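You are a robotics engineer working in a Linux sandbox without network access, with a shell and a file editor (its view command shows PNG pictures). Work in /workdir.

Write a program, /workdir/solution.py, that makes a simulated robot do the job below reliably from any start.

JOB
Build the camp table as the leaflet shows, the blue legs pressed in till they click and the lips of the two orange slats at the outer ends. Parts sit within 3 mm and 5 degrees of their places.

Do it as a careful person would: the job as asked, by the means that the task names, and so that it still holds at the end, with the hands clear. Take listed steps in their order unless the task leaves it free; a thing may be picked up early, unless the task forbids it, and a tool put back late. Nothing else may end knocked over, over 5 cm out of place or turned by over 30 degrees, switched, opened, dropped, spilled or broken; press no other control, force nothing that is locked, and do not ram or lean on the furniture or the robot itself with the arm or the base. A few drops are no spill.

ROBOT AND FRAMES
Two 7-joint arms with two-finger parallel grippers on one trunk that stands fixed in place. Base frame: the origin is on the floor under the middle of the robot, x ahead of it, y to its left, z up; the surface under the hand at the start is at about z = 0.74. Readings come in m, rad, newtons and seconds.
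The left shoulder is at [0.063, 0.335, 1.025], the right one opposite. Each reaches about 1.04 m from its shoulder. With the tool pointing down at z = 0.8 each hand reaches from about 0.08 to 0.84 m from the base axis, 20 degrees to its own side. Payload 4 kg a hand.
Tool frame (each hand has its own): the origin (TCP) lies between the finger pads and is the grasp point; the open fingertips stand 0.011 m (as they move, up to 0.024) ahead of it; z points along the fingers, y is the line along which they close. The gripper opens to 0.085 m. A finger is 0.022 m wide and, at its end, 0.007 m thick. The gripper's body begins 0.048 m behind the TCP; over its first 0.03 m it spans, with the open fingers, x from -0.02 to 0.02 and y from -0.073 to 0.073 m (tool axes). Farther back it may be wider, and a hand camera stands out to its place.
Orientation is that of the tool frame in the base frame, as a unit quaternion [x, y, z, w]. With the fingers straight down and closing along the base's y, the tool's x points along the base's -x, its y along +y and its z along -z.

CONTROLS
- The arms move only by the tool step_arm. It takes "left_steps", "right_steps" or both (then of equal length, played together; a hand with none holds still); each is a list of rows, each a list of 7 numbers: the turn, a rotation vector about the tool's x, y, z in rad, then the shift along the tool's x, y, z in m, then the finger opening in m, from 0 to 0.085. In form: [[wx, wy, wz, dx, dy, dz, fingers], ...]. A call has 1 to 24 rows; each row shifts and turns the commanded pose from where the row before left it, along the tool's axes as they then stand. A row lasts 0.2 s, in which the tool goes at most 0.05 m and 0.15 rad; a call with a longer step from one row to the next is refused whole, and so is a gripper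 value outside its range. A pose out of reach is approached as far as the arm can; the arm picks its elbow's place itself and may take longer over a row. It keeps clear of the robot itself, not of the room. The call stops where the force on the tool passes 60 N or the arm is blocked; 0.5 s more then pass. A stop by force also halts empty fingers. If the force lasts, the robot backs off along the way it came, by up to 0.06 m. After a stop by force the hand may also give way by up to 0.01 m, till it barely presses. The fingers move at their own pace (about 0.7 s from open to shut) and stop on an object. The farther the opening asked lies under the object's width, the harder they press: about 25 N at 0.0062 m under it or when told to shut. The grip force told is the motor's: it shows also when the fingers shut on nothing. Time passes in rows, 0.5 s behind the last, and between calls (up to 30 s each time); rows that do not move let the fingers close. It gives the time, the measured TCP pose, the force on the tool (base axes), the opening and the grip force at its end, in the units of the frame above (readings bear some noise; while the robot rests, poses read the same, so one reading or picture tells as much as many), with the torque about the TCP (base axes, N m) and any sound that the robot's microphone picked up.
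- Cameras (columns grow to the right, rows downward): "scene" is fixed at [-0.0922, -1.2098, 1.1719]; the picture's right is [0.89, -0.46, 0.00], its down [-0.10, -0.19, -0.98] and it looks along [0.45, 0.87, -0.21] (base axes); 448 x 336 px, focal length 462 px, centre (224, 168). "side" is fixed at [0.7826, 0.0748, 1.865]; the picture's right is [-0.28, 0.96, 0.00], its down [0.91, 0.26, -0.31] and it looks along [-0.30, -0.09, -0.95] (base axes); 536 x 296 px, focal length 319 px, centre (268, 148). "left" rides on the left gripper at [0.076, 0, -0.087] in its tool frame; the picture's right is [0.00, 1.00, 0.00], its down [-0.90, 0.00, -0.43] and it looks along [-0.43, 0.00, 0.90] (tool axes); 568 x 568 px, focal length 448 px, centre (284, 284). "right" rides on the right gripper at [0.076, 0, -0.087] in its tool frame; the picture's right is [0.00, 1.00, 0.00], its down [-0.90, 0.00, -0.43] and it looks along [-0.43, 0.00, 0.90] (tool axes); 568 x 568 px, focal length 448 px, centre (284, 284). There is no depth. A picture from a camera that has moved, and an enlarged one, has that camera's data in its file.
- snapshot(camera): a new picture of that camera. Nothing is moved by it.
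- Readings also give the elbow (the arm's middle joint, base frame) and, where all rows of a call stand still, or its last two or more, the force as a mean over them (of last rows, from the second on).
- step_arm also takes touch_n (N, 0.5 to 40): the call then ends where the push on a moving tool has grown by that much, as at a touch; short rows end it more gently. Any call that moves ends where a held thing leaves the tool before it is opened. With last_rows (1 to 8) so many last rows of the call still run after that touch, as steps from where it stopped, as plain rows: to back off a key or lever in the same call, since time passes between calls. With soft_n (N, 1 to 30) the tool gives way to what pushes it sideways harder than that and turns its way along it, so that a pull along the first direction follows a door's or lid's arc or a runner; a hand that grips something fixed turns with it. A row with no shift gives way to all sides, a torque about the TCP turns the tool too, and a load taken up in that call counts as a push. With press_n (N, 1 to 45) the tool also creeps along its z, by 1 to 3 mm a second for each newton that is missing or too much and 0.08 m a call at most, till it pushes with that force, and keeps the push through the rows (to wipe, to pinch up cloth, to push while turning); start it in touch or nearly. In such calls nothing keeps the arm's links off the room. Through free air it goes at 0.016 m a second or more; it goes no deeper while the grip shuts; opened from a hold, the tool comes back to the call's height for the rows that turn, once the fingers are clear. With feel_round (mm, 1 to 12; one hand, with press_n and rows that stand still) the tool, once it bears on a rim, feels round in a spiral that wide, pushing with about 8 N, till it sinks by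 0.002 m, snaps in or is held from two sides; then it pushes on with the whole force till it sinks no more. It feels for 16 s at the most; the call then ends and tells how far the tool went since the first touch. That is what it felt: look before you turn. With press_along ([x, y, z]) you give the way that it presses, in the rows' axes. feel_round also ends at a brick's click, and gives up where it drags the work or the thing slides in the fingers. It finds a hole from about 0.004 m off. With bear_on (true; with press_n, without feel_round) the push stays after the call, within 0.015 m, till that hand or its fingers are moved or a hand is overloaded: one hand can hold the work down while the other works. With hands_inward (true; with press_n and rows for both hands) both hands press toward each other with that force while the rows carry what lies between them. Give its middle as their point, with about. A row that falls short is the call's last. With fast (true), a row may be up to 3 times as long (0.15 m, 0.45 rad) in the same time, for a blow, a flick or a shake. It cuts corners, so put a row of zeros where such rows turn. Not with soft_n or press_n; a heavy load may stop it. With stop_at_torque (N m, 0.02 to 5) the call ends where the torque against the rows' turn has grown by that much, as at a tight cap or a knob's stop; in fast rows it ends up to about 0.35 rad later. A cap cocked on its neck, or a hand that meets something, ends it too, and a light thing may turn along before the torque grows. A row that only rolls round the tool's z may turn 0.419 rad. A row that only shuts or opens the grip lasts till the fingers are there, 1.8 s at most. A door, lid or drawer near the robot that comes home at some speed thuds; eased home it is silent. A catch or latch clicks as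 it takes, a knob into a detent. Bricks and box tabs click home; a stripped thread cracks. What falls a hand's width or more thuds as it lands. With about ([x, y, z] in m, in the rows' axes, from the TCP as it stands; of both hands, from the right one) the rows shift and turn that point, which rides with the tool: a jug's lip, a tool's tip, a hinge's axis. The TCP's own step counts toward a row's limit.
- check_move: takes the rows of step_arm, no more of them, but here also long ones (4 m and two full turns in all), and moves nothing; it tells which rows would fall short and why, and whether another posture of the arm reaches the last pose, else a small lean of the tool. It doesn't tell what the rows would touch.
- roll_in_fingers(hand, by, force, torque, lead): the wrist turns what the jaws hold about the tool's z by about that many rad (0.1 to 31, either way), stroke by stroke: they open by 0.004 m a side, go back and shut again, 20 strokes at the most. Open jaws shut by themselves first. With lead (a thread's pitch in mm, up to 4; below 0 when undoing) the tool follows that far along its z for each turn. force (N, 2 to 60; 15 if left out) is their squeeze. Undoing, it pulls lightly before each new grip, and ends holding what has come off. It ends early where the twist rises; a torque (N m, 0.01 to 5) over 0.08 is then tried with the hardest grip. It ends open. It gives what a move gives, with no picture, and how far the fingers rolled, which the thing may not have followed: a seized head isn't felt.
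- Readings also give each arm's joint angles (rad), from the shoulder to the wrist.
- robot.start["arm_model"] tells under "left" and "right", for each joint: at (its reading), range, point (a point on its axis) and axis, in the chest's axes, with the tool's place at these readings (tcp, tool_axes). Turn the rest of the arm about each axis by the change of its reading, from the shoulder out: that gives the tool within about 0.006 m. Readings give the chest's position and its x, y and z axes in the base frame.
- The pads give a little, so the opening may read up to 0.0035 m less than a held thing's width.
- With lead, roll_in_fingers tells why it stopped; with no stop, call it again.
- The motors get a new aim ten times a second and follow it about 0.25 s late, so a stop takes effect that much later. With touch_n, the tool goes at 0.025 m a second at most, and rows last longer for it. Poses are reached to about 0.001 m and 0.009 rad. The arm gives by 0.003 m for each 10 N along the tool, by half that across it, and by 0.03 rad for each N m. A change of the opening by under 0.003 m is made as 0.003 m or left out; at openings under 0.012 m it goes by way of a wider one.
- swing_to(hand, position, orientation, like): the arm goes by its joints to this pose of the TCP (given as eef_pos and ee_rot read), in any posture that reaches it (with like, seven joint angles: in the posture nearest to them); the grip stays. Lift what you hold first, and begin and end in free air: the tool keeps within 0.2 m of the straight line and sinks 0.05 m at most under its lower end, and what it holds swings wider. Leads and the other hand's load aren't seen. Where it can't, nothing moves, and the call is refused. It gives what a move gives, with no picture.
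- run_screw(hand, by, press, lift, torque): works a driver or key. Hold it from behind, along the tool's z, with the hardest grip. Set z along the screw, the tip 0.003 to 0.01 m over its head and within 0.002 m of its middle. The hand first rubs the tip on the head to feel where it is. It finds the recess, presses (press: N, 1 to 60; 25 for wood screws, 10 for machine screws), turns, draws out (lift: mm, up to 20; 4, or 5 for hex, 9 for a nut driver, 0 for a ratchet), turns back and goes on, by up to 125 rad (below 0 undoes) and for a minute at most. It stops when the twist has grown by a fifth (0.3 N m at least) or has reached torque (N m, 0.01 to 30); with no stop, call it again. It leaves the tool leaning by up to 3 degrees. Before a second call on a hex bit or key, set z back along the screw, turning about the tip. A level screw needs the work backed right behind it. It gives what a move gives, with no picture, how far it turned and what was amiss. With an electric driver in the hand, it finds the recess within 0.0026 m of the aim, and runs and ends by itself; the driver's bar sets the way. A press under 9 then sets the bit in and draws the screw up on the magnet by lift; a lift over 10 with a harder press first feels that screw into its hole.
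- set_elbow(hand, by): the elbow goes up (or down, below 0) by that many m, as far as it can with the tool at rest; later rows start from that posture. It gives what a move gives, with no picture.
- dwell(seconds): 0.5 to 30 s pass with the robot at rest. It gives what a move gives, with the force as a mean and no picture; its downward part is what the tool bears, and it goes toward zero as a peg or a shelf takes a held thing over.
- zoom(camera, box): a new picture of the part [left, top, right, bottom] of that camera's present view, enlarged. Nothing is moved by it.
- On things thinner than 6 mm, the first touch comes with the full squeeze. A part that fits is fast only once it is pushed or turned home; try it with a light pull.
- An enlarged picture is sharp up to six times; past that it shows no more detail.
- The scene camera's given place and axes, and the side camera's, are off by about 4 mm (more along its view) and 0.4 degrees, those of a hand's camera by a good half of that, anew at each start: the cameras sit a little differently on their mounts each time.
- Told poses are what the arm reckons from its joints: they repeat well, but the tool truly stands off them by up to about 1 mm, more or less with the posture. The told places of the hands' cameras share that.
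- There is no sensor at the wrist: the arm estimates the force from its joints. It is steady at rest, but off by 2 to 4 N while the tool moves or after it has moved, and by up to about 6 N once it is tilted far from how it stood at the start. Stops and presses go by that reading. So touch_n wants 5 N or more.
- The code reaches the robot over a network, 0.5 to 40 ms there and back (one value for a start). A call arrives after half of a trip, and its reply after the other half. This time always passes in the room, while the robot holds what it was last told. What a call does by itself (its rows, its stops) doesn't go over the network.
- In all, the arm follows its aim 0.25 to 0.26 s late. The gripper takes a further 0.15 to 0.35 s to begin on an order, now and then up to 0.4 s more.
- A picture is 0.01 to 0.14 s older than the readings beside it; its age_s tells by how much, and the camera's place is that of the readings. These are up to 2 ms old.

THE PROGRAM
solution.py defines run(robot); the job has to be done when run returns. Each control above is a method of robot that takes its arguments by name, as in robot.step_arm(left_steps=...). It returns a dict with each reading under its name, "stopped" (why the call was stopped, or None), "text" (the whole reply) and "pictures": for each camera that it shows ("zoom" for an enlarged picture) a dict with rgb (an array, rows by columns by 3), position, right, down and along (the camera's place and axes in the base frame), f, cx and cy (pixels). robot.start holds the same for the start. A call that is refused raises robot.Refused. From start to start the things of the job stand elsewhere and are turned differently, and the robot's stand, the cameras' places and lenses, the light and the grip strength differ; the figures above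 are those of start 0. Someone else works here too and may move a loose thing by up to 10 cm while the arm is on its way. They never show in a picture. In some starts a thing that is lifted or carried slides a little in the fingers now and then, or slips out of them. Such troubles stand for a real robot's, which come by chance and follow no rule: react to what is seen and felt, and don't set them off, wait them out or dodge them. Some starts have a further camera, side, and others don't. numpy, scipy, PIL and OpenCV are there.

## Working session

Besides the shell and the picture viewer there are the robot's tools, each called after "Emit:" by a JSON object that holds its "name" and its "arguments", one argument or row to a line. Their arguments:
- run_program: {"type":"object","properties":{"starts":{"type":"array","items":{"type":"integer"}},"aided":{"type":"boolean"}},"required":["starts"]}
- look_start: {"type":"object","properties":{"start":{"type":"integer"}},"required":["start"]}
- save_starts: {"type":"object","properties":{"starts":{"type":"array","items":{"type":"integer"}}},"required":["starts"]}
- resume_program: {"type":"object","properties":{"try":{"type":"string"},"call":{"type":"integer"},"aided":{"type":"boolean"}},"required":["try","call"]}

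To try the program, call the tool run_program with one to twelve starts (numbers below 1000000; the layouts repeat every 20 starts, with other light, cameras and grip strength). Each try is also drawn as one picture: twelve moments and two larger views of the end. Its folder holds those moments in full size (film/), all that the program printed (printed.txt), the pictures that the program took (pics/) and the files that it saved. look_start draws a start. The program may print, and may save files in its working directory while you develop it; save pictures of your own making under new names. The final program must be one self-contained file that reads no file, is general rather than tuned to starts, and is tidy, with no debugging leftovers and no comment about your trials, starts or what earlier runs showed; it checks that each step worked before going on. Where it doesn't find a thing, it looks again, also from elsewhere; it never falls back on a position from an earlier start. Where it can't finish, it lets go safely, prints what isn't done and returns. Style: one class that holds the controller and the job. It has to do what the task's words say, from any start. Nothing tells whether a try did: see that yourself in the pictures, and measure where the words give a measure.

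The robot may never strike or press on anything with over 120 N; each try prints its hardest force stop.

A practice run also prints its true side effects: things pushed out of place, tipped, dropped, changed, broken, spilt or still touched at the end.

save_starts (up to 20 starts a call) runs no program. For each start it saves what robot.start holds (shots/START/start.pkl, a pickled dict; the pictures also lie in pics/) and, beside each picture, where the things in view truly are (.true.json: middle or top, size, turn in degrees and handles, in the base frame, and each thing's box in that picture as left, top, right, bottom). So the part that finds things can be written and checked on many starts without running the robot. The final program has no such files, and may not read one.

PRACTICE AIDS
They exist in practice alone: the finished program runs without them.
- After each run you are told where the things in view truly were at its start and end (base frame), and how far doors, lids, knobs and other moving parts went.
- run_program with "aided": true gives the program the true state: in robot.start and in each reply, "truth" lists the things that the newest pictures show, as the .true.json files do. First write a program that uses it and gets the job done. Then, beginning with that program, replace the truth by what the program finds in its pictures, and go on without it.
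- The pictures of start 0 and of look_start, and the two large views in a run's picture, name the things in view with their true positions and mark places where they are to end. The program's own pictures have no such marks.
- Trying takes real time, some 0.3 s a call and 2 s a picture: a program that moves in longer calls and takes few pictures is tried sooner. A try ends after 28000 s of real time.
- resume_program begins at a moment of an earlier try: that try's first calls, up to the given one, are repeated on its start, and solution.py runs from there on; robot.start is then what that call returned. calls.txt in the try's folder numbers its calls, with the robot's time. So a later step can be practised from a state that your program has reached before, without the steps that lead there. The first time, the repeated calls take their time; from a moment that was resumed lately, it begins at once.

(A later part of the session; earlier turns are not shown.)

Emit:
{"name": "run_program", "arguments": {
  "starts": [243,263,240,241,242,244,245,286,247,248,249,250]
}}

```text
start 243: the program ran to its end; ended at 872 s after 701 calls; force stops 0; side effects: none; picture: runs/043_start243/film.png
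truly, at the start (base frame, m): table spine middle [0.534, 0.044, 0.767], turned 35.0 degrees; black table skid middle [0.823, 0.437, 0.761], turned -101.0 degrees; pegged table rail middle [0.695, 0.099, 0.77], turned -91.0 degrees; black table skid middle [0.83, -0.196, 0.76], turned -120.0 degrees; pegged table rail middle [0.787, 0.038, 0.749], turned 91.0 degrees; bamboo slat middle [0.565, 0.506, 0.769], turned -91.0 degrees; bamboo slat middle [0.564, 0.438, 0.769], turned -91.0 degrees; bamboo slat middle [0.563, 0.37, 0.769], turned -91.0 degrees; bamboo slat middle [0.558, -0.08, 0.769], turned -91.0 degrees; bamboo slat middle [0.557, -0.148, 0.769], turned -91.0 degrees; orange edge slat middle [0.563, 0.302, 0.773], turned -91.0 degrees; orange edge slat middle [0.556, -0.216, 0.773], turned -91.0 degrees; blue table leg middle [0.47, -0.288, 0.813], turned -91.0 degrees; blue table leg middle [0.525, -0.289, 0.813], turned -91.0 degrees; blue table leg middle [0.58, -0.289, 0.813], turned -91.0 degrees; blue table leg middle [0.635, -0.29, 0.813], turned -91.0 degrees
truly, at the end (base frame, m): table spine middle [0.535, 0.111, 0.767], turned 89.0 degrees; black table skid middle [0.536, 0.216, 0.767], turned 89.0 degrees; pegged table rail middle [0.465, 0.111, 0.854], turned -90.0 degrees; black table skid middle [0.534, 0.005, 0.767], turned -90.0 degrees; pegged table rail middle [0.605, 0.11, 0.854], turned 90.0 degrees; bamboo slat middle [0.534, 0.027, 0.863], turned -91.0 degrees; bamboo slat middle [0.536, 0.194, 0.863], turned -90.0 degrees; bamboo slat middle [0.536, 0.153, 0.863], turned -91.0 degrees; bamboo slat middle [0.534, 0.111, 0.863], turned -90.0 degrees; bamboo slat middle [0.535, 0.068, 0.863], turned -90.0 degrees; orange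 edge slat middle [0.536, 0.236, 0.868], turned 90.0 degrees; orange edge slat middle [0.534, -0.015, 0.868], turned -90.0 degrees; blue table leg middle [0.606, 0.215, 0.808], turned -60.0 degrees; blue table leg middle [0.464, 0.006, 0.808], turned -61.0 degrees; blue table leg middle [0.604, 0.005, 0.808], turned -62.0 degrees; blue table leg middle [0.466, 0.216, 0.808], turned -31.0 degrees
the table is built

start 263: the program ran to its end; ended at 838 s after 695 calls; force stops 0; side effects: none; picture: runs/043_start263/film.png
truly, at the start (base frame, m): table spine middle [0.534, 0.044, 0.767], turned 35.0 degrees; black table skid middle [0.823, 0.437, 0.761], turned -101.0 degrees; pegged table rail middle [0.695, 0.099, 0.77], turned -91.0 degrees; black table skid middle [0.83, -0.196, 0.76], turned -120.0 degrees; pegged table rail middle [0.787, 0.038, 0.749], turned 91.0 degrees; bamboo slat middle [0.565, 0.506, 0.769], turned -91.0 degrees; bamboo slat middle [0.564, 0.438, 0.769], turned -91.0 degrees; bamboo slat middle [0.563, 0.37, 0.769], turned -91.0 degrees; bamboo slat middle [0.558, -0.08, 0.769], turned -91.0 degrees; bamboo slat middle [0.557, -0.148, 0.769], turned -91.0 degrees; orange edge slat middle [0.563, 0.302, 0.773], turned -91.0 degrees; orange edge slat middle [0.556, -0.216, 0.773], turned -91.0 degrees; blue table leg middle [0.47, -0.288, 0.813], turned -91.0 degrees; blue table leg middle [0.525, -0.289, 0.813], turned -91.0 degrees; blue table leg middle [0.58, -0.289, 0.813], turned -91.0 degrees; blue table leg middle [0.635, -0.29, 0.813], turned -91.0 degrees
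truly, at the end (base frame, m): table spine middle [0.534, 0.111, 0.767], turned 89.0 degrees; black table skid middle [0.533, 0.006, 0.767], turned -91.0 degrees; pegged table rail middle [0.464, 0.111, 0.854], turned -91.0 degrees; black table skid middle [0.535, 0.216, 0.767], turned -91.0 degrees; pegged table rail middle [0.604, 0.11, 0.854], turned 89.0 degrees; bamboo slat middle [0.533, 0.026, 0.863], turned -91.0 degrees; bamboo slat middle [0.535, 0.195, 0.863], turned -90.0 degrees; bamboo slat middle [0.534, 0.152, 0.863], turned -90.0 degrees; bamboo slat middle [0.534, 0.111, 0.863], turned -91.0 degrees; bamboo slat middle [0.534, 0.068, 0.863], turned -90.0 degrees; orange edge slat middle [0.535, 0.237, 0.868], turned 90.0 degrees; orange edge slat middle [0.533, -0.015, 0.868], turned -91.0 degrees; blue table leg middle [0.605, 0.215, 0.808], turned -61.0 degrees; blue table leg middle [0.603, 0.005, 0.808], turned -63.0 degrees; blue table leg middle [0.463, 0.007, 0.808], turned -62.0 degrees; blue table leg middle [0.465, 0.217, 0.808], turned -31.0 degrees
the table is built

start 240: the program ran to its end; ended at 1052 s after 858 calls; force stops 0; side effects: none; picture: runs/043_start240/film.png
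truly, at the start (base frame, m): table spine middle [0.408, 0.043, 0.767], turned -36.0 degrees; black table skid middle [0.699, 0.263, 0.76], turned -78.0 degrees; pegged table rail middle [0.561, -0.023, 0.77], turned -94.0 degrees; black table skid middle [0.641, -0.294, 0.764], turned 48.0 degrees; pegged table rail middle [0.618, -0.018, 0.77], turned -88.0 degrees; bamboo slat middle [0.418, 0.395, 0.769], turned -90.0 degrees; bamboo slat middle [0.418, 0.327, 0.769], turned -90.0 degrees; bamboo slat middle [0.418, 0.259, 0.769], turned -90.0 degrees; bamboo slat middle [0.418, -0.191, 0.769], turned -90.0 degrees; bamboo slat middle [0.418, -0.259, 0.769], turned -90.0 degrees; orange edge slat middle [0.418, 0.191, 0.773], turned -90.0 degrees; orange edge slat middle [0.418, -0.327, 0.773], turned -90.0 degrees; blue table leg middle [0.333, -0.4, 0.813], turned -90.0 degrees; blue table leg middle [0.388, -0.4, 0.813], turned -90.0 degrees; blue table leg middle [0.443, -0.4, 0.813], turned -90.0 degrees; blue table leg middle [0.498, -0.4, 0.813], turned -90.0 degrees
truly, at the end (base frame, m): table spine middle [0.422, 0.003, 0.767], turned -90.0 degrees; black table skid middle [0.422, -0.103, 0.767], turned -90.0 degrees; pegged table rail middle [0.352, 0.002, 0.854], turned -90.0 degrees; black table skid middle [0.421, 0.108, 0.767], turned 90.0 degrees; pegged table rail middle [0.492, 0.003, 0.854], turned -90.0 degrees; bamboo slat middle [0.423, -0.081, 0.863], turned -90.0 degrees; bamboo slat middle [0.421, 0.086, 0.863], turned -90.0 degrees; bamboo slat middle [0.421, 0.044, 0.863], turned -90.0 degrees; bamboo slat middle [0.423, 0.002, 0.863], turned -90.0 degrees; bamboo slat middle [0.423, -0.039, 0.863], turned -90.0 degrees;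 orange edge slat middle [0.421, 0.128, 0.868], turned 91.0 degrees; orange edge slat middle [0.424, -0.124, 0.868], turned -90.0 degrees; blue table leg middle [0.352, -0.103, 0.808], turned -59.0 degrees; blue table leg middle [0.492, -0.102, 0.808], turned -60.0 degrees; blue table leg middle [0.351, 0.107, 0.808], turned -29.0 degrees; blue table leg middle [0.491, 0.108, 0.808], turned -30.0 degrees
setback: the rail does not go in
setback: the rail does not go in
the table is built

start 241: the program ran to its end; ended at 915 s after 729 calls; force stops 0; side effects: none; picture: runs/043_start241/film.png
truly, at the start (base frame, m): table spine middle [0.542, -0.038, 0.767], turned -47.0 degrees; black table skid middle [0.768, 0.396, 0.767], turned 87.0 degrees; pegged table rail middle [0.699, 0.006, 0.77], turned -90.0 degrees; black table skid middle [0.804, -0.368, 0.762], turned -100.0 degrees; pegged table rail middle [0.749, 0.006, 0.77], turned -90.0 degrees; bamboo slat middle [0.566, 0.412, 0.769], turned -90.0 degrees; bamboo slat middle [0.566, 0.344, 0.769], turned -90.0 degrees; bamboo slat middle [0.566, 0.276, 0.769], turned -90.0 degrees; bamboo slat middle [0.563, -0.174, 0.769], turned -90.0 degrees; bamboo slat middle [0.562, -0.242, 0.769], turned -90.0 degrees; orange edge slat middle [0.565, 0.208, 0.773], turned -90.0 degrees; orange edge slat middle [0.562, -0.31, 0.773], turned -90.0 degrees; blue table leg middle [0.477, -0.383, 0.813], turned -90.0 degrees; blue table leg middle [0.532, -0.383, 0.813], turned -90.0 degrees; blue table leg middle [0.587, -0.383, 0.813], turned -90.0 degrees; blue table leg middle [0.642, -0.384, 0.813], turned -90.0 degrees
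truly, at the end (base frame, m): table spine middle [0.538, 0.018, 0.767], turned -90.0 degrees; black table skid middle [0.538, 0.123, 0.767], turned 90.0 degrees; pegged table rail middle [0.469, 0.018, 0.854], turned 90.0 degrees; black table skid middle [0.538, -0.088, 0.767], turned -90.0 degrees; pegged table rail middle [0.608, 0.018, 0.854], turned -90.0 degrees; bamboo slat middle [0.538, -0.066, 0.863], turned -90.0 degrees; bamboo slat middle [0.538, 0.102, 0.863], turned -90.0 degrees; bamboo slat middle [0.538, 0.06, 0.863], turned -90.0 degrees; bamboo slat middle [0.538, 0.018, 0.863], turned -90.0 degrees; bamboo slat middle [0.538, -0.024, 0.863], turned -90.0 degrees; orange edge slat middle [0.538, 0.144, 0.868], turned 90.0 degrees; orange edge slat middle [0.538, -0.108, 0.868], turned -90.0 degrees; blue table leg middle [0.468, -0.087, 0.808], turned -68.0 degrees; blue table leg middle [0.468, 0.123, 0.808], turned -30.0 degrees; blue table leg middle [0.608, -0.088, 0.808], turned -60.0 degrees; blue table leg middle [0.608, 0.123, 0.808], turned -60.0 degrees
setback: the bamboo left the left hand
the table is built

start 242: the program ran to its end; ended at 840 s after 702 calls; force stops 0; side effects: none; picture: runs/043_start242/film.png
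truly, at the start (base frame, m): table spine middle [0.429, -0.078, 0.767], turned 176.0 degrees; black table skid middle [0.683, 0.315, 0.752], turned 3.0 degrees; pegged table rail middle [0.586, 0.014, 0.77], turned -90.0 degrees; black table skid middle [0.694, -0.32, 0.752], turned -179.0 degrees; pegged table rail middle [0.636, 0.014, 0.77], turned -90.0 degrees; bamboo slat middle [0.449, 0.418, 0.769], turned -90.0 degrees; bamboo slat middle [0.449, 0.35, 0.769], turned -90.0 degrees; bamboo slat middle [0.45, 0.282, 0.769], turned -90.0 degrees; bamboo slat middle [0.452, -0.168, 0.769], turned -90.0 degrees; bamboo slat middle [0.453, -0.236, 0.769], turned -90.0 degrees; orange edge slat middle [0.45, 0.214, 0.773], turned -90.0 degrees; orange edge slat middle [0.453, -0.304, 0.773], turned -90.0 degrees; blue table leg middle [0.369, -0.378, 0.813], turned -90.0 degrees; blue table leg middle [0.424, -0.377, 0.813], turned -90.0 degrees; blue table leg middle [0.479, -0.377, 0.813], turned -90.0 degrees; blue table leg middle [0.534, -0.377, 0.813], turned -90.0 degrees
truly, at the end (base frame, m): table spine middle [0.449, 0.025, 0.767], turned -89.0 degrees; black table skid middle [0.448, 0.131, 0.767], turned -89.0 degrees; pegged table rail middle [0.38, 0.024, 0.854], turned -89.0 degrees; black table skid middle [0.452, -0.08, 0.767], turned -89.0 degrees; pegged table rail middle [0.52, 0.027, 0.854], turned -89.0 degrees; bamboo slat middle [0.452, -0.059, 0.863], turned -89.0 degrees; bamboo slat middle [0.448, 0.109, 0.863], turned -89.0 degrees; bamboo slat middle [0.45, 0.067, 0.863], turned -89.0 degrees; bamboo slat middle [0.45, 0.025, 0.863], turned -89.0 degrees; bamboo slat middle [0.452, -0.017, 0.863], turned -89.0 degrees;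 orange edge slat middle [0.448, 0.151, 0.868], turned 91.0 degrees; orange edge slat middle [0.453, -0.101, 0.868], turned -89.0 degrees; blue table leg middle [0.382, -0.082, 0.808], turned -58.0 degrees; blue table leg middle [0.522, -0.079, 0.808], turned -59.0 degrees; blue table leg middle [0.378, 0.129, 0.808], turned -28.0 degrees; blue table leg middle [0.518, 0.132, 0.808], turned -29.0 degrees
setback: the skid is no longer where it was
the table is built

start 244: the program ran to its end; ended at 789 s after 651 calls; force stops 0; side effects: none; picture: runs/043_start244/film.png
truly, at the start (base frame, m): table spine middle [0.487, -0.141, 0.767], turned -160.0 degrees; black table skid middle [0.722, 0.339, 0.767], turned -102.0 degrees; pegged table rail middle [0.66, -0.072, 0.77], turned -90.0 degrees; black table skid middle [0.753, -0.461, 0.763], turned -54.0 degrees; pegged table rail middle [0.71, -0.072, 0.77], turned -90.0 degrees; bamboo slat middle [0.527, 0.334, 0.769], turned -90.0 degrees; bamboo slat middle [0.526, 0.266, 0.769], turned -90.0 degrees; bamboo slat middle [0.526, 0.198, 0.769], turned -90.0 degrees; bamboo slat middle [0.525, -0.252, 0.769], turned -90.0 degrees; bamboo slat middle [0.525, -0.32, 0.769], turned -90.0 degrees; orange edge slat middle [0.526, 0.13, 0.773], turned -90.0 degrees; orange edge slat middle [0.524, -0.388, 0.773], turned -90.0 degrees; blue table leg middle [0.439, -0.461, 0.813], turned -90.0 degrees; blue table leg middle [0.494, -0.461, 0.813], turned -90.0 degrees; blue table leg middle [0.549, -0.461, 0.813], turned -90.0 degrees; blue table leg middle [0.604, -0.462, 0.813], turned -90.0 degrees
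truly, at the end (base frame, m): table spine middle [0.5, -0.061, 0.767], turned -89.0 degrees; black table skid middle [0.499, 0.044, 0.767], turned -89.0 degrees; pegged table rail middle [0.431, -0.062, 0.854], turned -89.0 degrees; black table skid middle [0.502, -0.166, 0.767], turned 91.0 degrees; pegged table rail middle [0.571, -0.06, 0.854], turned 91.0 degrees; bamboo slat middle [0.502, -0.145, 0.863], turned -89.0 degrees; bamboo slat middle [0.5, 0.022, 0.863], turned -89.0 degrees; bamboo slat middle [0.5, -0.019, 0.863], turned -89.0 degrees; bamboo slat middle [0.502, -0.061, 0.863], turned -89.0 degrees; bamboo slat middle [0.501, -0.103, 0.863], turned -89.0 degrees; orange edge slat middle [0.5, 0.064, 0.868], turned 91.0 degrees; orange edge slat middle [0.502, -0.187, 0.868], turned -89.0 degrees; blue table leg middle [0.569, 0.045, 0.808], turned -30.0 degrees; blue table leg middle [0.572, -0.165, 0.808], turned -29.0 degrees; blue table leg middle [0.432, -0.168, 0.808], turned -59.0 degrees; blue table leg middle [0.429, 0.043, 0.808], turned -29.0 degrees
the table is built

start 245: the program ran to its end; ended at 794 s after 658 calls; force stops 0; side effects: none; picture: runs/043_start245/film.png
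truly, at the start (base frame, m): table spine middle [0.443, 0.098, 0.767], turned -122.0 degrees; black table skid middle [0.686, 0.357, 0.765], turned 112.0 degrees; pegged table rail middle [0.603, 0.09, 0.77], turned -90.0 degrees; black table skid middle [0.72, -0.241, 0.752], turned 15.0 degrees; pegged table rail middle [0.653, 0.09, 0.77], turned -90.0 degrees; bamboo slat middle [0.468, 0.495, 0.769], turned -90.0 degrees; bamboo slat middle [0.468, 0.427, 0.769], turned -90.0 degrees; bamboo slat middle [0.468, 0.359, 0.769], turned -90.0 degrees; bamboo slat middle [0.468, -0.091, 0.769], turned -90.0 degrees; bamboo slat middle [0.468, -0.159, 0.769], turned -90.0 degrees; orange edge slat middle [0.468, 0.291, 0.773], turned -90.0 degrees; orange edge slat middle [0.468, -0.227, 0.773], turned -90.0 degrees; blue table leg middle [0.383, -0.3, 0.813], turned -90.0 degrees; blue table leg middle [0.438, -0.3, 0.813], turned -90.0 degrees; blue table leg middle [0.493, -0.3, 0.813], turned -90.0 degrees; blue table leg middle [0.548, -0.3, 0.813], turned -90.0 degrees
truly, at the end (base frame, m): table spine middle [0.449, 0.099, 0.767], turned -90.0 degrees; black table skid middle [0.448, 0.204, 0.767], turned 90.0 degrees; pegged table rail middle [0.379, 0.098, 0.854], turned -89.0 degrees; black table skid middle [0.45, -0.006, 0.767], turned 91.0 degrees; pegged table rail middle [0.52, 0.099, 0.854], turned -89.0 degrees; bamboo slat middle [0.45, 0.014, 0.863], turned -90.0 degrees; bamboo slat middle [0.449, 0.182, 0.863], turned -90.0 degrees; bamboo slat middle [0.449, 0.141, 0.863], turned -89.0 degrees; bamboo slat middle [0.449, 0.098, 0.863], turned -90.0 degrees; bamboo slat middle [0.45, 0.056, 0.863], turned -90.0 degrees; orange edge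 slat middle [0.448, 0.225, 0.868], turned 91.0 degrees; orange edge slat middle [0.45, -0.028, 0.868], turned -90.0 degrees; blue table leg middle [0.38, -0.007, 0.808], turned -29.0 degrees; blue table leg middle [0.378, 0.203, 0.808], turned -30.0 degrees; blue table leg middle [0.518, 0.204, 0.808], turned 1.0 degrees; slat rest middle [0.468, 0.393, 0.759], turned -90.0 degrees
the table is built

start 286: the program ran to its end; ended at 1461 s after 925 calls; force stops 0; side effects: table leg on the floor; picture: runs/043_start286/film.png
truly, at the start (base frame, m): table spine middle [0.528, 0.067, 0.767], turned 32.0 degrees; black table skid middle [0.821, 0.424, 0.76], turned 68.0 degrees; pegged table rail middle [0.693, 0.102, 0.77], turned -89.0 degrees; black table skid middle [0.787, -0.209, 0.763], turned 32.0 degrees; pegged table rail middle [0.743, 0.103, 0.77], turned -89.0 degrees; bamboo slat middle [0.549, 0.504, 0.769], turned -89.0 degrees; bamboo slat middle [0.55, 0.436, 0.769], turned -89.0 degrees; bamboo slat middle [0.552, 0.368, 0.769], turned -89.0 degrees; bamboo slat middle [0.562, -0.082, 0.769], turned -89.0 degrees; bamboo slat middle [0.563, -0.15, 0.769], turned -89.0 degrees; orange edge slat middle [0.553, 0.3, 0.773], turned -89.0 degrees; orange edge slat middle [0.565, -0.218, 0.773], turned -89.0 degrees; blue table leg middle [0.481, -0.293, 0.813], turned -89.0 degrees; blue table leg middle [0.536, -0.292, 0.813], turned -89.0 degrees; blue table leg middle [0.591, -0.291, 0.813], turned -89.0 degrees; blue table leg middle [0.646, -0.289, 0.813], turned -89.0 degrees
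truly, at the end (base frame, m): table spine middle [0.537, 0.106, 0.767], turned 91.0 degrees; black table skid middle [0.536, 0.211, 0.767], turned -89.0 degrees; pegged table rail middle [0.693, 0.102, 0.77], turned -89.0 degrees; black table skid middle [0.54, 0.0, 0.767], turned 91.0 degrees; pegged table rail middle [0.743, 0.103, 0.77], turned -89.0 degrees; bamboo slat middle [0.549, 0.504, 0.769], turned -89.0 degrees; bamboo slat middle [0.55, 0.436, 0.769], turned -89.0 degrees; bamboo slat middle [0.552, 0.368, 0.769], turned -89.0 degrees; bamboo slat middle [0.562, -0.082, 0.769], turned -89.0 degrees; bamboo slat middle [0.563, -0.15, 0.769], turned -89.0 degrees; orange edge slat middle [0.553, 0.3, 0.773], turned -89.0 degrees; orange edge slat middle [0.565, -0.218, 0.773], turned -90.0 degrees; blue table leg middle [0.266, -0.333, 0.007], turned -157.0 degrees; blue table leg middle [0.606, 0.212, 0.808], turned 2.0 degrees; blue table leg middle [0.61, 0.001, 0.808], turned -58.0 degrees; blue table leg middle [0.466, 0.211, 0.808], turned -27.0 degrees
setback: the leg left the left hand
setback: no loose leg is found
setback: no loose leg is found
setback: no loose leg is found
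setback: no loose leg is found
setback: no loose leg is found
setback: no loose leg is found
setback: no loose leg is found
setback: no loose leg is found
not done: leg, rail, bamboo, orange

start 247: the program ran to its end; ended at 945 s after 745 calls; force stops 0; side effects: none; picture: runs/043_start247/film.png
truly, at the start (base frame, m): table spine middle [0.354, -0.017, 0.767], turned 142.0 degrees; black table skid middle [0.606, 0.423, 0.767], turned 162.0 degrees; pegged table rail middle [0.543, 0.019, 0.77], turned -92.0 degrees; black table skid middle [0.646, -0.264, 0.762], turned 84.0 degrees; pegged table rail middle [0.593, 0.018, 0.77], turned -92.0 degrees; bamboo slat middle [0.42, 0.428, 0.769], turned -92.0 degrees; bamboo slat middle [0.418, 0.36, 0.769], turned -92.0 degrees; bamboo slat middle [0.416, 0.292, 0.769], turned -92.0 degrees; bamboo slat middle [0.403, -0.158, 0.769], turned -92.0 degrees; bamboo slat middle [0.401, -0.226, 0.769], turned -92.0 degrees; orange edge slat middle [0.414, 0.224, 0.773], turned -92.0 degrees; orange edge slat middle [0.399, -0.294, 0.773], turned -92.0 degrees; blue table leg middle [0.312, -0.364, 0.813], turned -92.0 degrees; blue table leg middle [0.367, -0.366, 0.813], turned -92.0 degrees; blue table leg middle [0.422, -0.368, 0.813], turned -92.0 degrees; blue table leg middle [0.477, -0.369, 0.813], turned -92.0 degrees
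truly, at the end (base frame, m): table spine middle [0.409, 0.03, 0.767], turned 88.0 degrees; black table skid middle [0.406, -0.075, 0.767], turned 88.0 degrees; pegged table rail middle [0.339, 0.032, 0.854], turned -92.0 degrees; black table skid middle [0.412, 0.135, 0.767], turned 88.0 degrees; pegged table rail middle [0.479, 0.028, 0.854], turned 88.0 degrees; bamboo slat middle [0.407, -0.054, 0.863], turned -92.0 degrees; bamboo slat middle [0.412, 0.113, 0.863], turned -92.0 degrees; bamboo slat middle [0.41, 0.072, 0.863], turned -92.0 degrees; bamboo slat middle [0.41, 0.029, 0.863], turned -91.0 degrees; bamboo slat middle [0.408, -0.012, 0.863], turned -91.0 degrees; orange edge slat middle [0.414, 0.156, 0.868], turned 88.0 degrees; orange edge slat middle [0.406, -0.097, 0.868], turned -92.0 degrees; blue table leg middle [0.336, -0.073, 0.808], turned -33.0 degrees; blue table leg middle [0.476, -0.078, 0.808], turned -64.0 degrees; blue table leg middle [0.342, 0.137, 0.808], turned -34.0 degrees; blue table leg middle [0.482, 0.133, 0.808], turned -34.0 degrees
setback: the spine is no longer where it was
setback: the rail left the right hand
setback: the orange left the right hand
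the table is built

start 248: the program ran to its end; ended at 820 s after 659 calls; force stops 0; side effects: none; picture: runs/043_start248/film.png
truly, at the start (base frame, m): table spine middle [0.359, -0.017, 0.767], turned -92.0 degrees; black table skid middle [0.541, 0.327, 0.767], turned -28.0 degrees; pegged table rail middle [0.504, -0.057, 0.77], turned -90.0 degrees; black table skid middle [0.607, -0.412, 0.763], turned -95.0 degrees; pegged table rail middle [0.539, -0.045, 0.77], turned 89.0 degrees; bamboo slat middle [0.366, 0.347, 0.769], turned -90.0 degrees; bamboo slat middle [0.366, 0.279, 0.769], turned -90.0 degrees; bamboo slat middle [0.367, 0.211, 0.769], turned -90.0 degrees; bamboo slat middle [0.37, -0.239, 0.769], turned -90.0 degrees; bamboo slat middle [0.37, -0.307, 0.769], turned -90.0 degrees; orange edge slat middle [0.367, 0.143, 0.773], turned -90.0 degrees; orange edge slat middle [0.371, -0.375, 0.773], turned -90.0 degrees; blue table leg middle [0.286, -0.448, 0.813], turned -90.0 degrees; blue table leg middle [0.341, -0.448, 0.813], turned -90.0 degrees; blue table leg middle [0.396, -0.448, 0.813], turned -90.0 degrees; blue table leg middle [0.451, -0.447, 0.813], turned -90.0 degrees
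truly, at the end (base frame, m): table spine middle [0.37, -0.049, 0.767], turned -90.0 degrees; black table skid middle [0.371, -0.155, 0.767], turned -89.0 degrees; pegged table rail middle [0.44, -0.049, 0.854], turned -90.0 degrees; black table skid middle [0.369, 0.056, 0.767], turned -90.0 degrees; pegged table rail middle [0.301, -0.05, 0.854], turned 91.0 degrees; bamboo slat middle [0.372, -0.133, 0.863], turned -90.0 degrees; bamboo slat middle [0.37, 0.035, 0.863], turned -89.0 degrees; bamboo slat middle [0.371, -0.007, 0.863], turned -90.0 degrees; bamboo slat middle [0.371, -0.049, 0.863], turned -90.0 degrees; bamboo slat middle [0.371, -0.091, 0.863], turned -90.0 degrees; orange edge slat middle [0.37, 0.077, 0.868], turned 90.0 degrees; orange edge slat middle [0.371, -0.176, 0.868], turned -90.0 degrees; blue table leg middle [0.301, -0.155, 0.808], turned -29.0 degrees; blue table leg middle [0.441, -0.154, 0.808], turned -29.0 degrees; blue table leg middle [0.439, 0.056, 0.808], turned 0.0 degrees; blue table leg middle [0.299, 0.055, 0.808], turned 1.0 degrees
setback: the rail is no longer where it was
the table is built

start 249: the program ran to its end; ended at 807 s after 669 calls; force stops 0; side effects: none; picture: runs/043_start249/film.png
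truly, at the start (base frame, m): table spine middle [0.309, 0.044, 0.767], turned 119.0 degrees; black table skid middle [0.605, 0.378, 0.752], turned -178.0 degrees; pegged table rail middle [0.5, 0.046, 0.77], turned -92.0 degrees; black table skid middle [0.585, -0.344, 0.752], turned -179.0 degrees; pegged table rail middle [0.55, 0.045, 0.77], turned -92.0 degrees; bamboo slat middle [0.377, 0.455, 0.769], turned -92.0 degrees; bamboo slat middle [0.375, 0.387, 0.769], turned -92.0 degrees; bamboo slat middle [0.373, 0.319, 0.769], turned -92.0 degrees; bamboo slat middle [0.36, -0.131, 0.769], turned -92.0 degrees; bamboo slat middle [0.358, -0.199, 0.769], turned -92.0 degrees; orange edge slat middle [0.371, 0.251, 0.773], turned -92.0 degrees; orange edge slat middle [0.357, -0.267, 0.773], turned -92.0 degrees; blue table leg middle [0.269, -0.338, 0.813], turned -92.0 degrees; blue table leg middle [0.324, -0.339, 0.813], turned -92.0 degrees; blue table leg middle [0.379, -0.341, 0.813], turned -92.0 degrees; blue table leg middle [0.434, -0.342, 0.813], turned -92.0 degrees
truly, at the end (base frame, m): table spine middle [0.366, 0.064, 0.767], turned 89.0 degrees; black table skid middle [0.364, -0.041, 0.767], turned -92.0 degrees; pegged table rail middle [0.297, 0.066, 0.854], turned -91.0 degrees; black table skid middle [0.369, 0.169, 0.767], turned -91.0 degrees; pegged table rail middle [0.436, 0.062, 0.854], turned -92.0 degrees; bamboo slat middle [0.365, -0.02, 0.863], turned -92.0 degrees; bamboo slat middle [0.369, 0.148, 0.863], turned -91.0 degrees; bamboo slat middle [0.368, 0.106, 0.863], turned -91.0 degrees; bamboo slat middle [0.367, 0.064, 0.863], turned -91.0 degrees; bamboo slat middle [0.366, 0.022, 0.863], turned -91.0 degrees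; orange edge slat middle [0.369, 0.19, 0.868], turned 88.0 degrees; orange edge slat middle [0.363, -0.061, 0.868], turned -91.0 degrees; blue table leg middle [0.294, -0.039, 0.808], turned -32.0 degrees; blue table leg middle [0.434, -0.043, 0.808], turned -64.0 degrees; blue table leg middle [0.299, 0.171, 0.808], turned -41.0 degrees; blue table leg middle [0.439, 0.168, 0.808], turned -33.0 degrees
setback: the spine left the right hand
setback: the spine was not laid down
the table is built

start 250: the program ran to its end; ended at 775 s after 649 calls; force stops 0; side effects: none; picture: runs/043_start250/film.png
truly, at the start (base frame, m): table spine middle [0.501, -0.009, 0.767], turned 56.0 degrees; black table skid middle [0.827, 0.322, 0.761], turned -85.0 degrees; pegged table rail middle [0.688, -0.027, 0.77], turned -92.0 degrees; black table skid middle [0.793, -0.378, 0.752], turned -177.0 degrees; pegged table rail middle [0.738, -0.028, 0.77], turned -92.0 degrees; bamboo slat middle [0.564, 0.381, 0.769], turned -92.0 degrees; bamboo slat middle [0.562, 0.314, 0.769], turned -92.0 degrees; bamboo slat middle [0.56, 0.246, 0.769], turned -92.0 degrees; bamboo slat middle [0.548, -0.204, 0.769], turned -92.0 degrees; bamboo slat middle [0.546, -0.272, 0.769], turned -92.0 degrees; orange edge slat middle [0.558, 0.178, 0.773], turned -92.0 degrees; orange edge slat middle [0.544, -0.34, 0.773], turned -92.0 degrees; blue table leg middle [0.457, -0.411, 0.813], turned -92.0 degrees; blue table leg middle [0.512, -0.412, 0.813], turned -92.0 degrees; blue table leg middle [0.567, -0.414, 0.813], turned -92.0 degrees; blue table leg middle [0.622, -0.415, 0.813], turned -92.0 degrees
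truly, at the end (base frame, m): table spine middle [0.533, -0.014, 0.767], turned 89.0 degrees; black table skid middle [0.532, -0.119, 0.767], turned -91.0 degrees; pegged table rail middle [0.464, -0.013, 0.854], turned 89.0 degrees; black table skid middle [0.535, 0.091, 0.767], turned -91.0 degrees; pegged table rail middle [0.604, -0.015, 0.854], turned -91.0 degrees; bamboo slat middle [0.533, -0.098, 0.863], turned -91.0 degrees; bamboo slat middle [0.535, 0.07, 0.863], turned -91.0 degrees; bamboo slat middle [0.534, 0.028, 0.863], turned -91.0 degrees; bamboo slat middle [0.534, -0.014, 0.863], turned -91.0 degrees; bamboo slat middle [0.533, -0.056, 0.863], turned -91.0 degrees; orange edge slat middle [0.536, 0.112, 0.868], turned 89.0 degrees; orange edge slat middle [0.532, -0.14, 0.868], turned -90.0 degrees; blue table leg middle [0.462, -0.118, 0.808], turned -63.0 degrees; blue table leg middle [0.602, -0.12, 0.808], turned -63.0 degrees; blue table leg middle [0.465, 0.092, 0.808], turned -33.0 degrees; blue table leg middle [0.605, 0.09, 0.808], turned -62.0 degrees
the table is built
```

```bash
cd /workdir && cat src/*.py | diff - solution.py && echo same && wc -l solution.py && ls runs/043_start286 && cat runs/043_start286/printed.txt && wc -l runs/043_start286/calls.txt
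```

```text
same
2314 solution.py
calls.txt
film
film.png
pics
printed.txt
solution.py
setback: the leg left the left hand
setback: no loose leg is found
setback: no loose leg is found
setback: no loose leg is found
setback: no loose leg is found
setback: no loose leg is found
setback: no loose leg is found
setback: no loose leg is found
setback: no loose leg is found
not done: leg, rail, bamboo, orange
924 runs/043_start286/calls.txt
```

View /workdir/runs/043_start286/film.png

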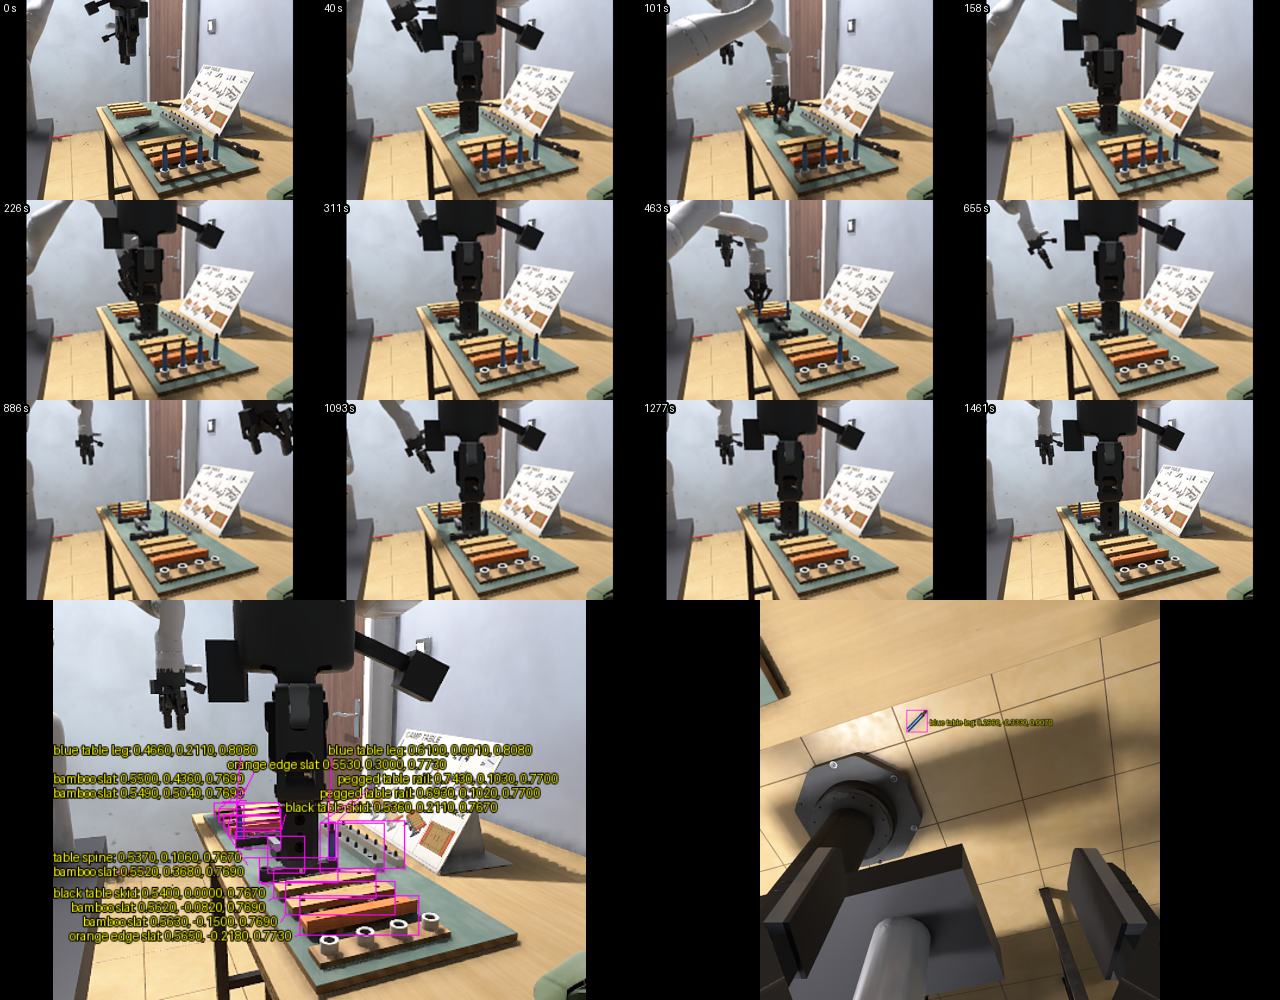

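```bash
cd /workdir && head -5 runs/043_start286/calls.txt | cut -c1-300; awk 'NR>=1' runs/043_start286/calls.txt | cut -c1-220 | sed -n '300,440p'
```

```text
1 7.8 s swing_to
2 16.2 s swing_to
3 18.0 s step_arm
4 19.3 s step_arm
5 20.3 s dwell
300 476.1 s step_arm
301 479.8 s step_arm
302 480.8 s dwell
303 480.8 s snapshot
304 481.8 s step_arm
305 482.8 s dwell
306 482.8 s snapshot
307 483.6 s step_arm
308 486.9 s step_arm
309 488.2 s step_arm
310 489.4 s step_arm
311 492.1 s step_arm
312 492.8 s step_arm
313 493.8 s dwell
314 493.8 s snapshot
315 494.9 s step_arm
316 495.6 s step_arm
317 496.6 s dwell
318 496.6 s snapshot
319 497.9 s step_arm
320 498.9 s dwell
321 498.9 s snapshot
322 500.2 s step_arm
323 501.2 s dwell
324 501.2 s snapshot
325 503.3 s step_arm
326 504.6 s step_arm
327 505.3 s step_arm
328 506.0 s step_arm
329 506.7 s step_arm
330 507.6 s step_arm
331 508.7 s step_arm
332 510.0 s step_arm
333 510.7 s step_arm
334 511.8 s step_arm
335 513.9 s step_arm
336 514.9 s dwell
337 514.9 s snapshot
338 517.0 s step_arm
339 518.0 s dwell
340 518.0 s snapshot
341 520.3 s step_arm
342 521.3 s dwell
343 521.3 s snapshot
344 523.4 s step_arm
345 524.4 s dwell
346 524.4 s snapshot
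347 525.6 s step_arm
348 526.6 s dwell
349 526.6 s snapshot
350 528.7 s step_arm
351 529.7 s dwell
352 529.7 s snapshot
353 531.1 s step_arm
354 532.1 s dwell
355 532.1 s snapshot
356 534.1 s step_arm
357 535.1 s dwell
358 535.1 s snapshot
359 546.0 s step_arm
360 547.0 s dwell
361 547.0 s snapshot
362 548.9 s set_elbow
363 550.9 s step_arm
364 551.9 s dwell
365 551.9 s snapshot
366 553.9 s step_arm
367 554.9 s dwell
368 554.9 s snapshot
369 556.5 s step_arm
370 557.5 s dwell
371 557.5 s snapshot
372 558.9 s step_arm
373 559.9 s dwell
374 559.9 s snapshot
375 561.8 s step_arm
376 564.6 s step_arm
377 565.6 s dwell
378 565.6 s snapshot
379 567.6 s step_arm
380 568.6 s dwell
381 568.6 s snapshot
382 571.2 s step_arm
383 572.2 s dwell
384 572.2 s snapshot
385 574.9 s step_arm
386 575.9 s dwell
387 575.9 s snapshot
388 577.9 s step_arm
389 578.9 s dwell
390 578.9 s snapshot
391 596.0 s step_arm
392 599.5 s step_arm
393 600.5 s dwell
394 600.5 s snapshot
395 603.6 s step_arm
396 604.6 s dwell
397 604.6 s snapshot
398 607.5 s step_arm
399 608.5 s dwell
400 608.5 s snapshot
401 611.4 s step_arm
402 612.4 s dwell
403 612.4 s snapshot
404 614.3 s step_arm
405 617.8 s step_arm
406 618.8 s dwell
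407 618.8 s snapshot
408 620.7 s step_arm
409 621.7 s dwell
410 621.7 s snapshot
411 623.2 s set_elbow
412 625.3 s step_arm
413 626.3 s dwell
414 626.3 s snapshot
415 628.9 s step_arm
416 629.9 s dwell
417 629.9 s snapshot
418 654.8 s step_arm
419 655.8 s dwell
420 655.8 s snapshot
421 657.2 s step_arm
422 658.2 s dwell
423 658.3 s snapshot
424 660.3 s step_arm
425 661.3 s dwell
426 661.3 s snapshot
427 662.8 s step_arm
428 663.8 s dwell
429 663.8 s snapshot
430 667.3 s step_arm
431 668.3 s dwell
432 668.3 s snapshot
433 669.2 s step_arm
434 675.8 s swing_to
435 677.9 s step_arm
436 678.9 s dwell
437 678.9 s snapshot
438 681.1 s step_arm
439 682.1 s dwell
440 682.1 s snapshot
```

```bash
cd /workdir && cat src/d5_handling.py
```

```text
    # ------------------------------------------------------------ handling

    def loaded_hand(self):
        return next((hand for hand in HANDS if self.held[hand]), None)

    def lose(self, part, why, decoy=False):
        """Gives up on a part's supposed place, so that it is searched for; not there again, if a decoy."""
        if not among(part, self.held.values()):
            self.forget(part)
            self.decoys += [part] * decoy
        raise Setback(why)

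    def take(self, hand, part, way):
        """Looks at the part from two heights and closes the fingers on it, if the grasp still suits."""
        self.opening[hand] = way.opening
        views, planned, outline = [], part.pose, 0.0
        for back, doubts in zip((0.14, 0.075) if stands(part) else (0.11, 0.04), ((3, 9), (1.2, 4))):
            pose = within_reach(self.shoulder[hand], part.pose @ way.approach @ shift(z=-back))
            (self.glide if views else self.travel)(hand, pose)
            views.append(self.look(hand))
            result = self.measure_loose(part, views[-1:], *doubts)
            if not result.good or result.cross_share < 0.47 * outline:
                self.lose(part, f"the {part.kind} is no longer where it was", decoy=True)
            part.pose, outline = result.poses[0], result.cross_share
        both = self.measure_loose(part, views, 1.2)
        if result.share < 0.4 and not both.good:
            self.lose(part, f"the {part.kind} is not clearly seen", decoy=True)
        if both.share > 0.7 * result.share:
            part.pose = both.poses[0]
        if not self.loaded_hand():
            shifted = np.linalg.norm(skin_of(part) - apply(planned, part.shape.skin), axis=1).max() > 0.004
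            if self.lies_otherwise(part, views) or (
                    shifted and self.strain_of(hand, part, way) + self.suits(part, way) == np.inf):
                self.back_off(hand, 0.03)
                return False
        tool = part.pose @ way.approach
        self.glide(hand, tool @ shift(z=0.008 - back), 0.02)
        self.move(hand, tool, 0.01, touch_n=10)
        if distance(self.tool(hand), tool) > 0.003:
            self.back_off(hand, 0.02, 0.01)
            raise Setback(f"the {hand} hand met something on its way to the {part.kind}")
        self.set_fingers(hand, 0)
        if abs(self.reading[hand + "_opening"] - way.width) > 0.003:
            self.set_fingers(hand, way.opening)
            self.lose(part, f"the {hand} hand missed the {part.kind}")
        if not self.loaded_hand():
            part.origin = part.pose
        part.grip, part.width, part.pressed = inverse(way.tool), way.width, False
        self.held[hand] = part
        return True

    def lies_otherwise(self, part, views):
        """Tells if the part lies another way than thought, and corrects its pose then."""
        pose, results = part.pose, []
        for rival in [np.eye(4), *RIVALS[part.kind]] if part.kind in RIVALS else ():
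            part.pose = pose @ rival
            results.append(self.measure_loose(part, views, 3))
        better = [r for r in results if r.good and r.evidence > 1.1 * results[0].evidence]
        part.pose = max(better, key=lambda r: r.evidence).poses[0] if better else pose
        if part.kind == "skid":
            self.turn_right_side_up(part, views)
        if misfit(part.kind, part.pose, pose)[1] < 0.5 and distance(part.pose, pose) < PEG_PITCH / 2:
            part.pose = pose
        return part.pose is not pose

    def way_out(self, hand):
        """The offsets by which the held part first gets out from under whatever overhangs it."""
        start, things = self.aim[hand], [part for part in self.parts if part is not self.held[hand]]
        points, high = apply(start, self.hand_points(hand)), 0.15 * UP
        for rail in (thing for thing in things if thing.kind == "rail" and among(thing, self.built())):
            on_pegs = (gaps(points, solids_of(rail)) < 0.003) & (points[:, 2] > rail.pose[2, 3])
            points = points[~on_pegs]

        def rubbing(a, b, things):
            steps = np.linspace(a, b, int(np.linalg.norm(b - a) / 0.005) + 2)[1:]
            return sum(0.002 - clearance(points + step, things, 0.002) for step in steps)

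        least, offsets = 10 * rubbing(0 * UP, high, things) - 0.03, [0.03 * UP]
        for length, rise, eighths in itertools.product((0.015, 0.03, 0.05, 0.08), (0.035, 0.015, 0.001), range(8)):
            up = rise * UP
            aside = up + length * (level(start) @ turn("z", eighths * np.pi / 4))[:3, 0]
            cost = length - rise / 10 if self.strain_at(hand, moved(start, aside)) < np.inf else np.inf
            for weight, *stroke in ((10, 0 * UP, up, things), (1, up, aside, things + self.fixtures),
                                    (10, aside, aside + high, things)):
                cost += weight * rubbing(*stroke) if cost < least else 0
            if cost < least:
                least, offsets = cost, [up, aside, aside + 0.02 * UP]
        return offsets

    def pick_up(self, plan):
        hand = plan.hand
        self.make_way_for(hand)
        if self.take(hand, plan.part, plan.way):
            start = self.aim[hand]
            for offset in self.way_out(hand):
                self.glide(hand, moved(start, offset), 0.015)

    def let_go(self, hand, spare=0.010):
        """Opens the fingers a little and draws them off the part."""
        part, self.held[hand] = self.held[hand], None
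        self.set_fingers(hand, max(part.width, self.reading[hand + "_opening"]) + spare)
        self.back_off(hand, 0.075 if stands(part) else 0.04, 0.025)

    def set_down(self, hand, pose):
        """Lays the held part down at that pose."""
        part = self.held[hand]
        self.travel(hand, moved(pose, 0.03 * UP) @ inverse(part.grip))
        if not self.succeeds(lambda: self.look(hand)) and not self.held[hand]:
            raise Setback(f"the {part.kind} was not laid down")
        tool = pose @ inverse(part.grip)
        self.glide(hand, moved(tool, 0.02 * UP))
        self.move(hand, tool, 0.01, touch_n=10)
        self.let_go(hand)
        if distance(part.pose, pose) > 0.005:
            raise Setback(f"the {part.kind} met something on its way down")

    def lay_aside(self, hand, then=None):
        """Lays the held part where there is room, if possible so that it can go on to a goal."""
        part = self.held[hand]
        if stands(new_part(part.kind, part.origin)):
            return self.set_down(hand, part.origin)
        handy = [pose for pose in self.spare_places(part, lying_as_held(part)) for tool in [pose @ inverse(part.grip)]
                 if self.strain_at(hand, tool) + self.crowding(part, tool, part.width + 0.01) < np.inf][:30]
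        if not handy and self.strain_at(hand, part.origin @ inverse(part.grip)) == np.inf:
            raise Setback(f"there is no room to lay the {part.kind} down")
        handy = handy or [part.origin]
        costs = []
        for part.pose in handy if then is not None else ():
            plan = self.plan(part, [then])
            costs.append(plan.cost if plan else np.inf)
        self.check_holds()
        self.set_down(hand, handy[np.argmin(costs or [0])])

    def shove(self, part):
        """Pushes a hemmed-in part to where the fingers fit round it."""
        plan = self.plan_shove(part)
        if not plan:
            self.lose(part, f"the {part.kind} can't be taken where it lies")
        hand = plan.hand
        self.make_way_for(hand)
        if self.poke(hand, plan.start, 0.03):
            self.move(hand, plan.end, 0.005, touch_n=15)
            pushed = (self.tool(hand) - plan.start)[:3, 3] * (1, 1, 0)
            part.pose = moved(part.pose, pushed - 0.005 * unit(pushed))
            self.move(hand, moved(self.aim[hand], -0.005 * unit(pushed)))
        self.glide(hand, moved(self.aim[hand], 0.03 * UP))
        self.take_stock(self.look_round(part.pose))

    def shift_aside(self, part, then=None):
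        """Moves a loose part to a spare place, or at least to where it can be taken."""
        way = ways_to_lie("leg")[0] if part.kind == "leg" else turn("x", side_toward(part.pose[2]) * np.pi / 2)
        plan = self.plan_any([part], self.spare_places(part, way))
        if not plan:
            return self.shove(part)
        self.pick_up(plan)
        if self.held[plan.hand]:
            self.lay_aside(plan.hand, then)

    def hand_over(self, plan):
        giver, part = plan.giver, self.held[plan.giver]
        for move in (self.travel, self.glide):
            move(giver, plan.meeting @ inverse(part.grip))
            self.look(giver)
        self.take(plan.taker, part, plan.way)
        self.let_go(giver, 0.02)
        self.back_off(giver, 0.08)
        self.park(giver)

    def regrasp(self, hand, goal):
        """Passes on or lays down a part that is held in a way that does not get it to the goal."""
        part = self.held[hand]
        way = grasp(inverse(part.grip), part.width, 0)
        handover = wrong_side(part.kind, -way.tool[:3, 2]) and self.plan_handover(part, hand, way, goal)
        if handover:
            self.hand_over(handover)
        else:
            self.lay_aside(hand, goal)

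    def reach_for(self, kind, goal):
        """Picks up the part of that kind that is most in the way, else the handiest."""
        parts = sorted(self.loose(kind), key=lambda part: distance(part.pose, goal))
        if not parts:
            raise Setback(f"no loose {kind} is found")
        parts = list(filter(self.in_the_way, parts)) or parts
        if kind in SLATS:
            parts = [max(parts, key=lambda slat: slat.pose[2, 3] > self.mat.pose[2, 3] + 0.019)]
        plan = self.plan_any(parts, [goal]) or self.plan_turning(parts[0], goal)
        if plan:
            self.pick_up(plan)
        else:
            self.shift_aside(parts[0], goal)

    def fetch(self, kind, goal):
        """Gets a part of that kind into a hand that can bring it to the goal."""
        for _ in range(10):
            hand = self.loaded_hand()
            if not hand:
                self.reach_for(kind, goal)
            elif self.held[hand].kind != kind:
                self.lay_aside(hand)
            elif (same := self.best_turn(hand, goal)) is None:
                self.regrasp(hand, goal)
            else:
                return hand, same
        raise Setback(f"the {kind} could not be got into a hand")
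```

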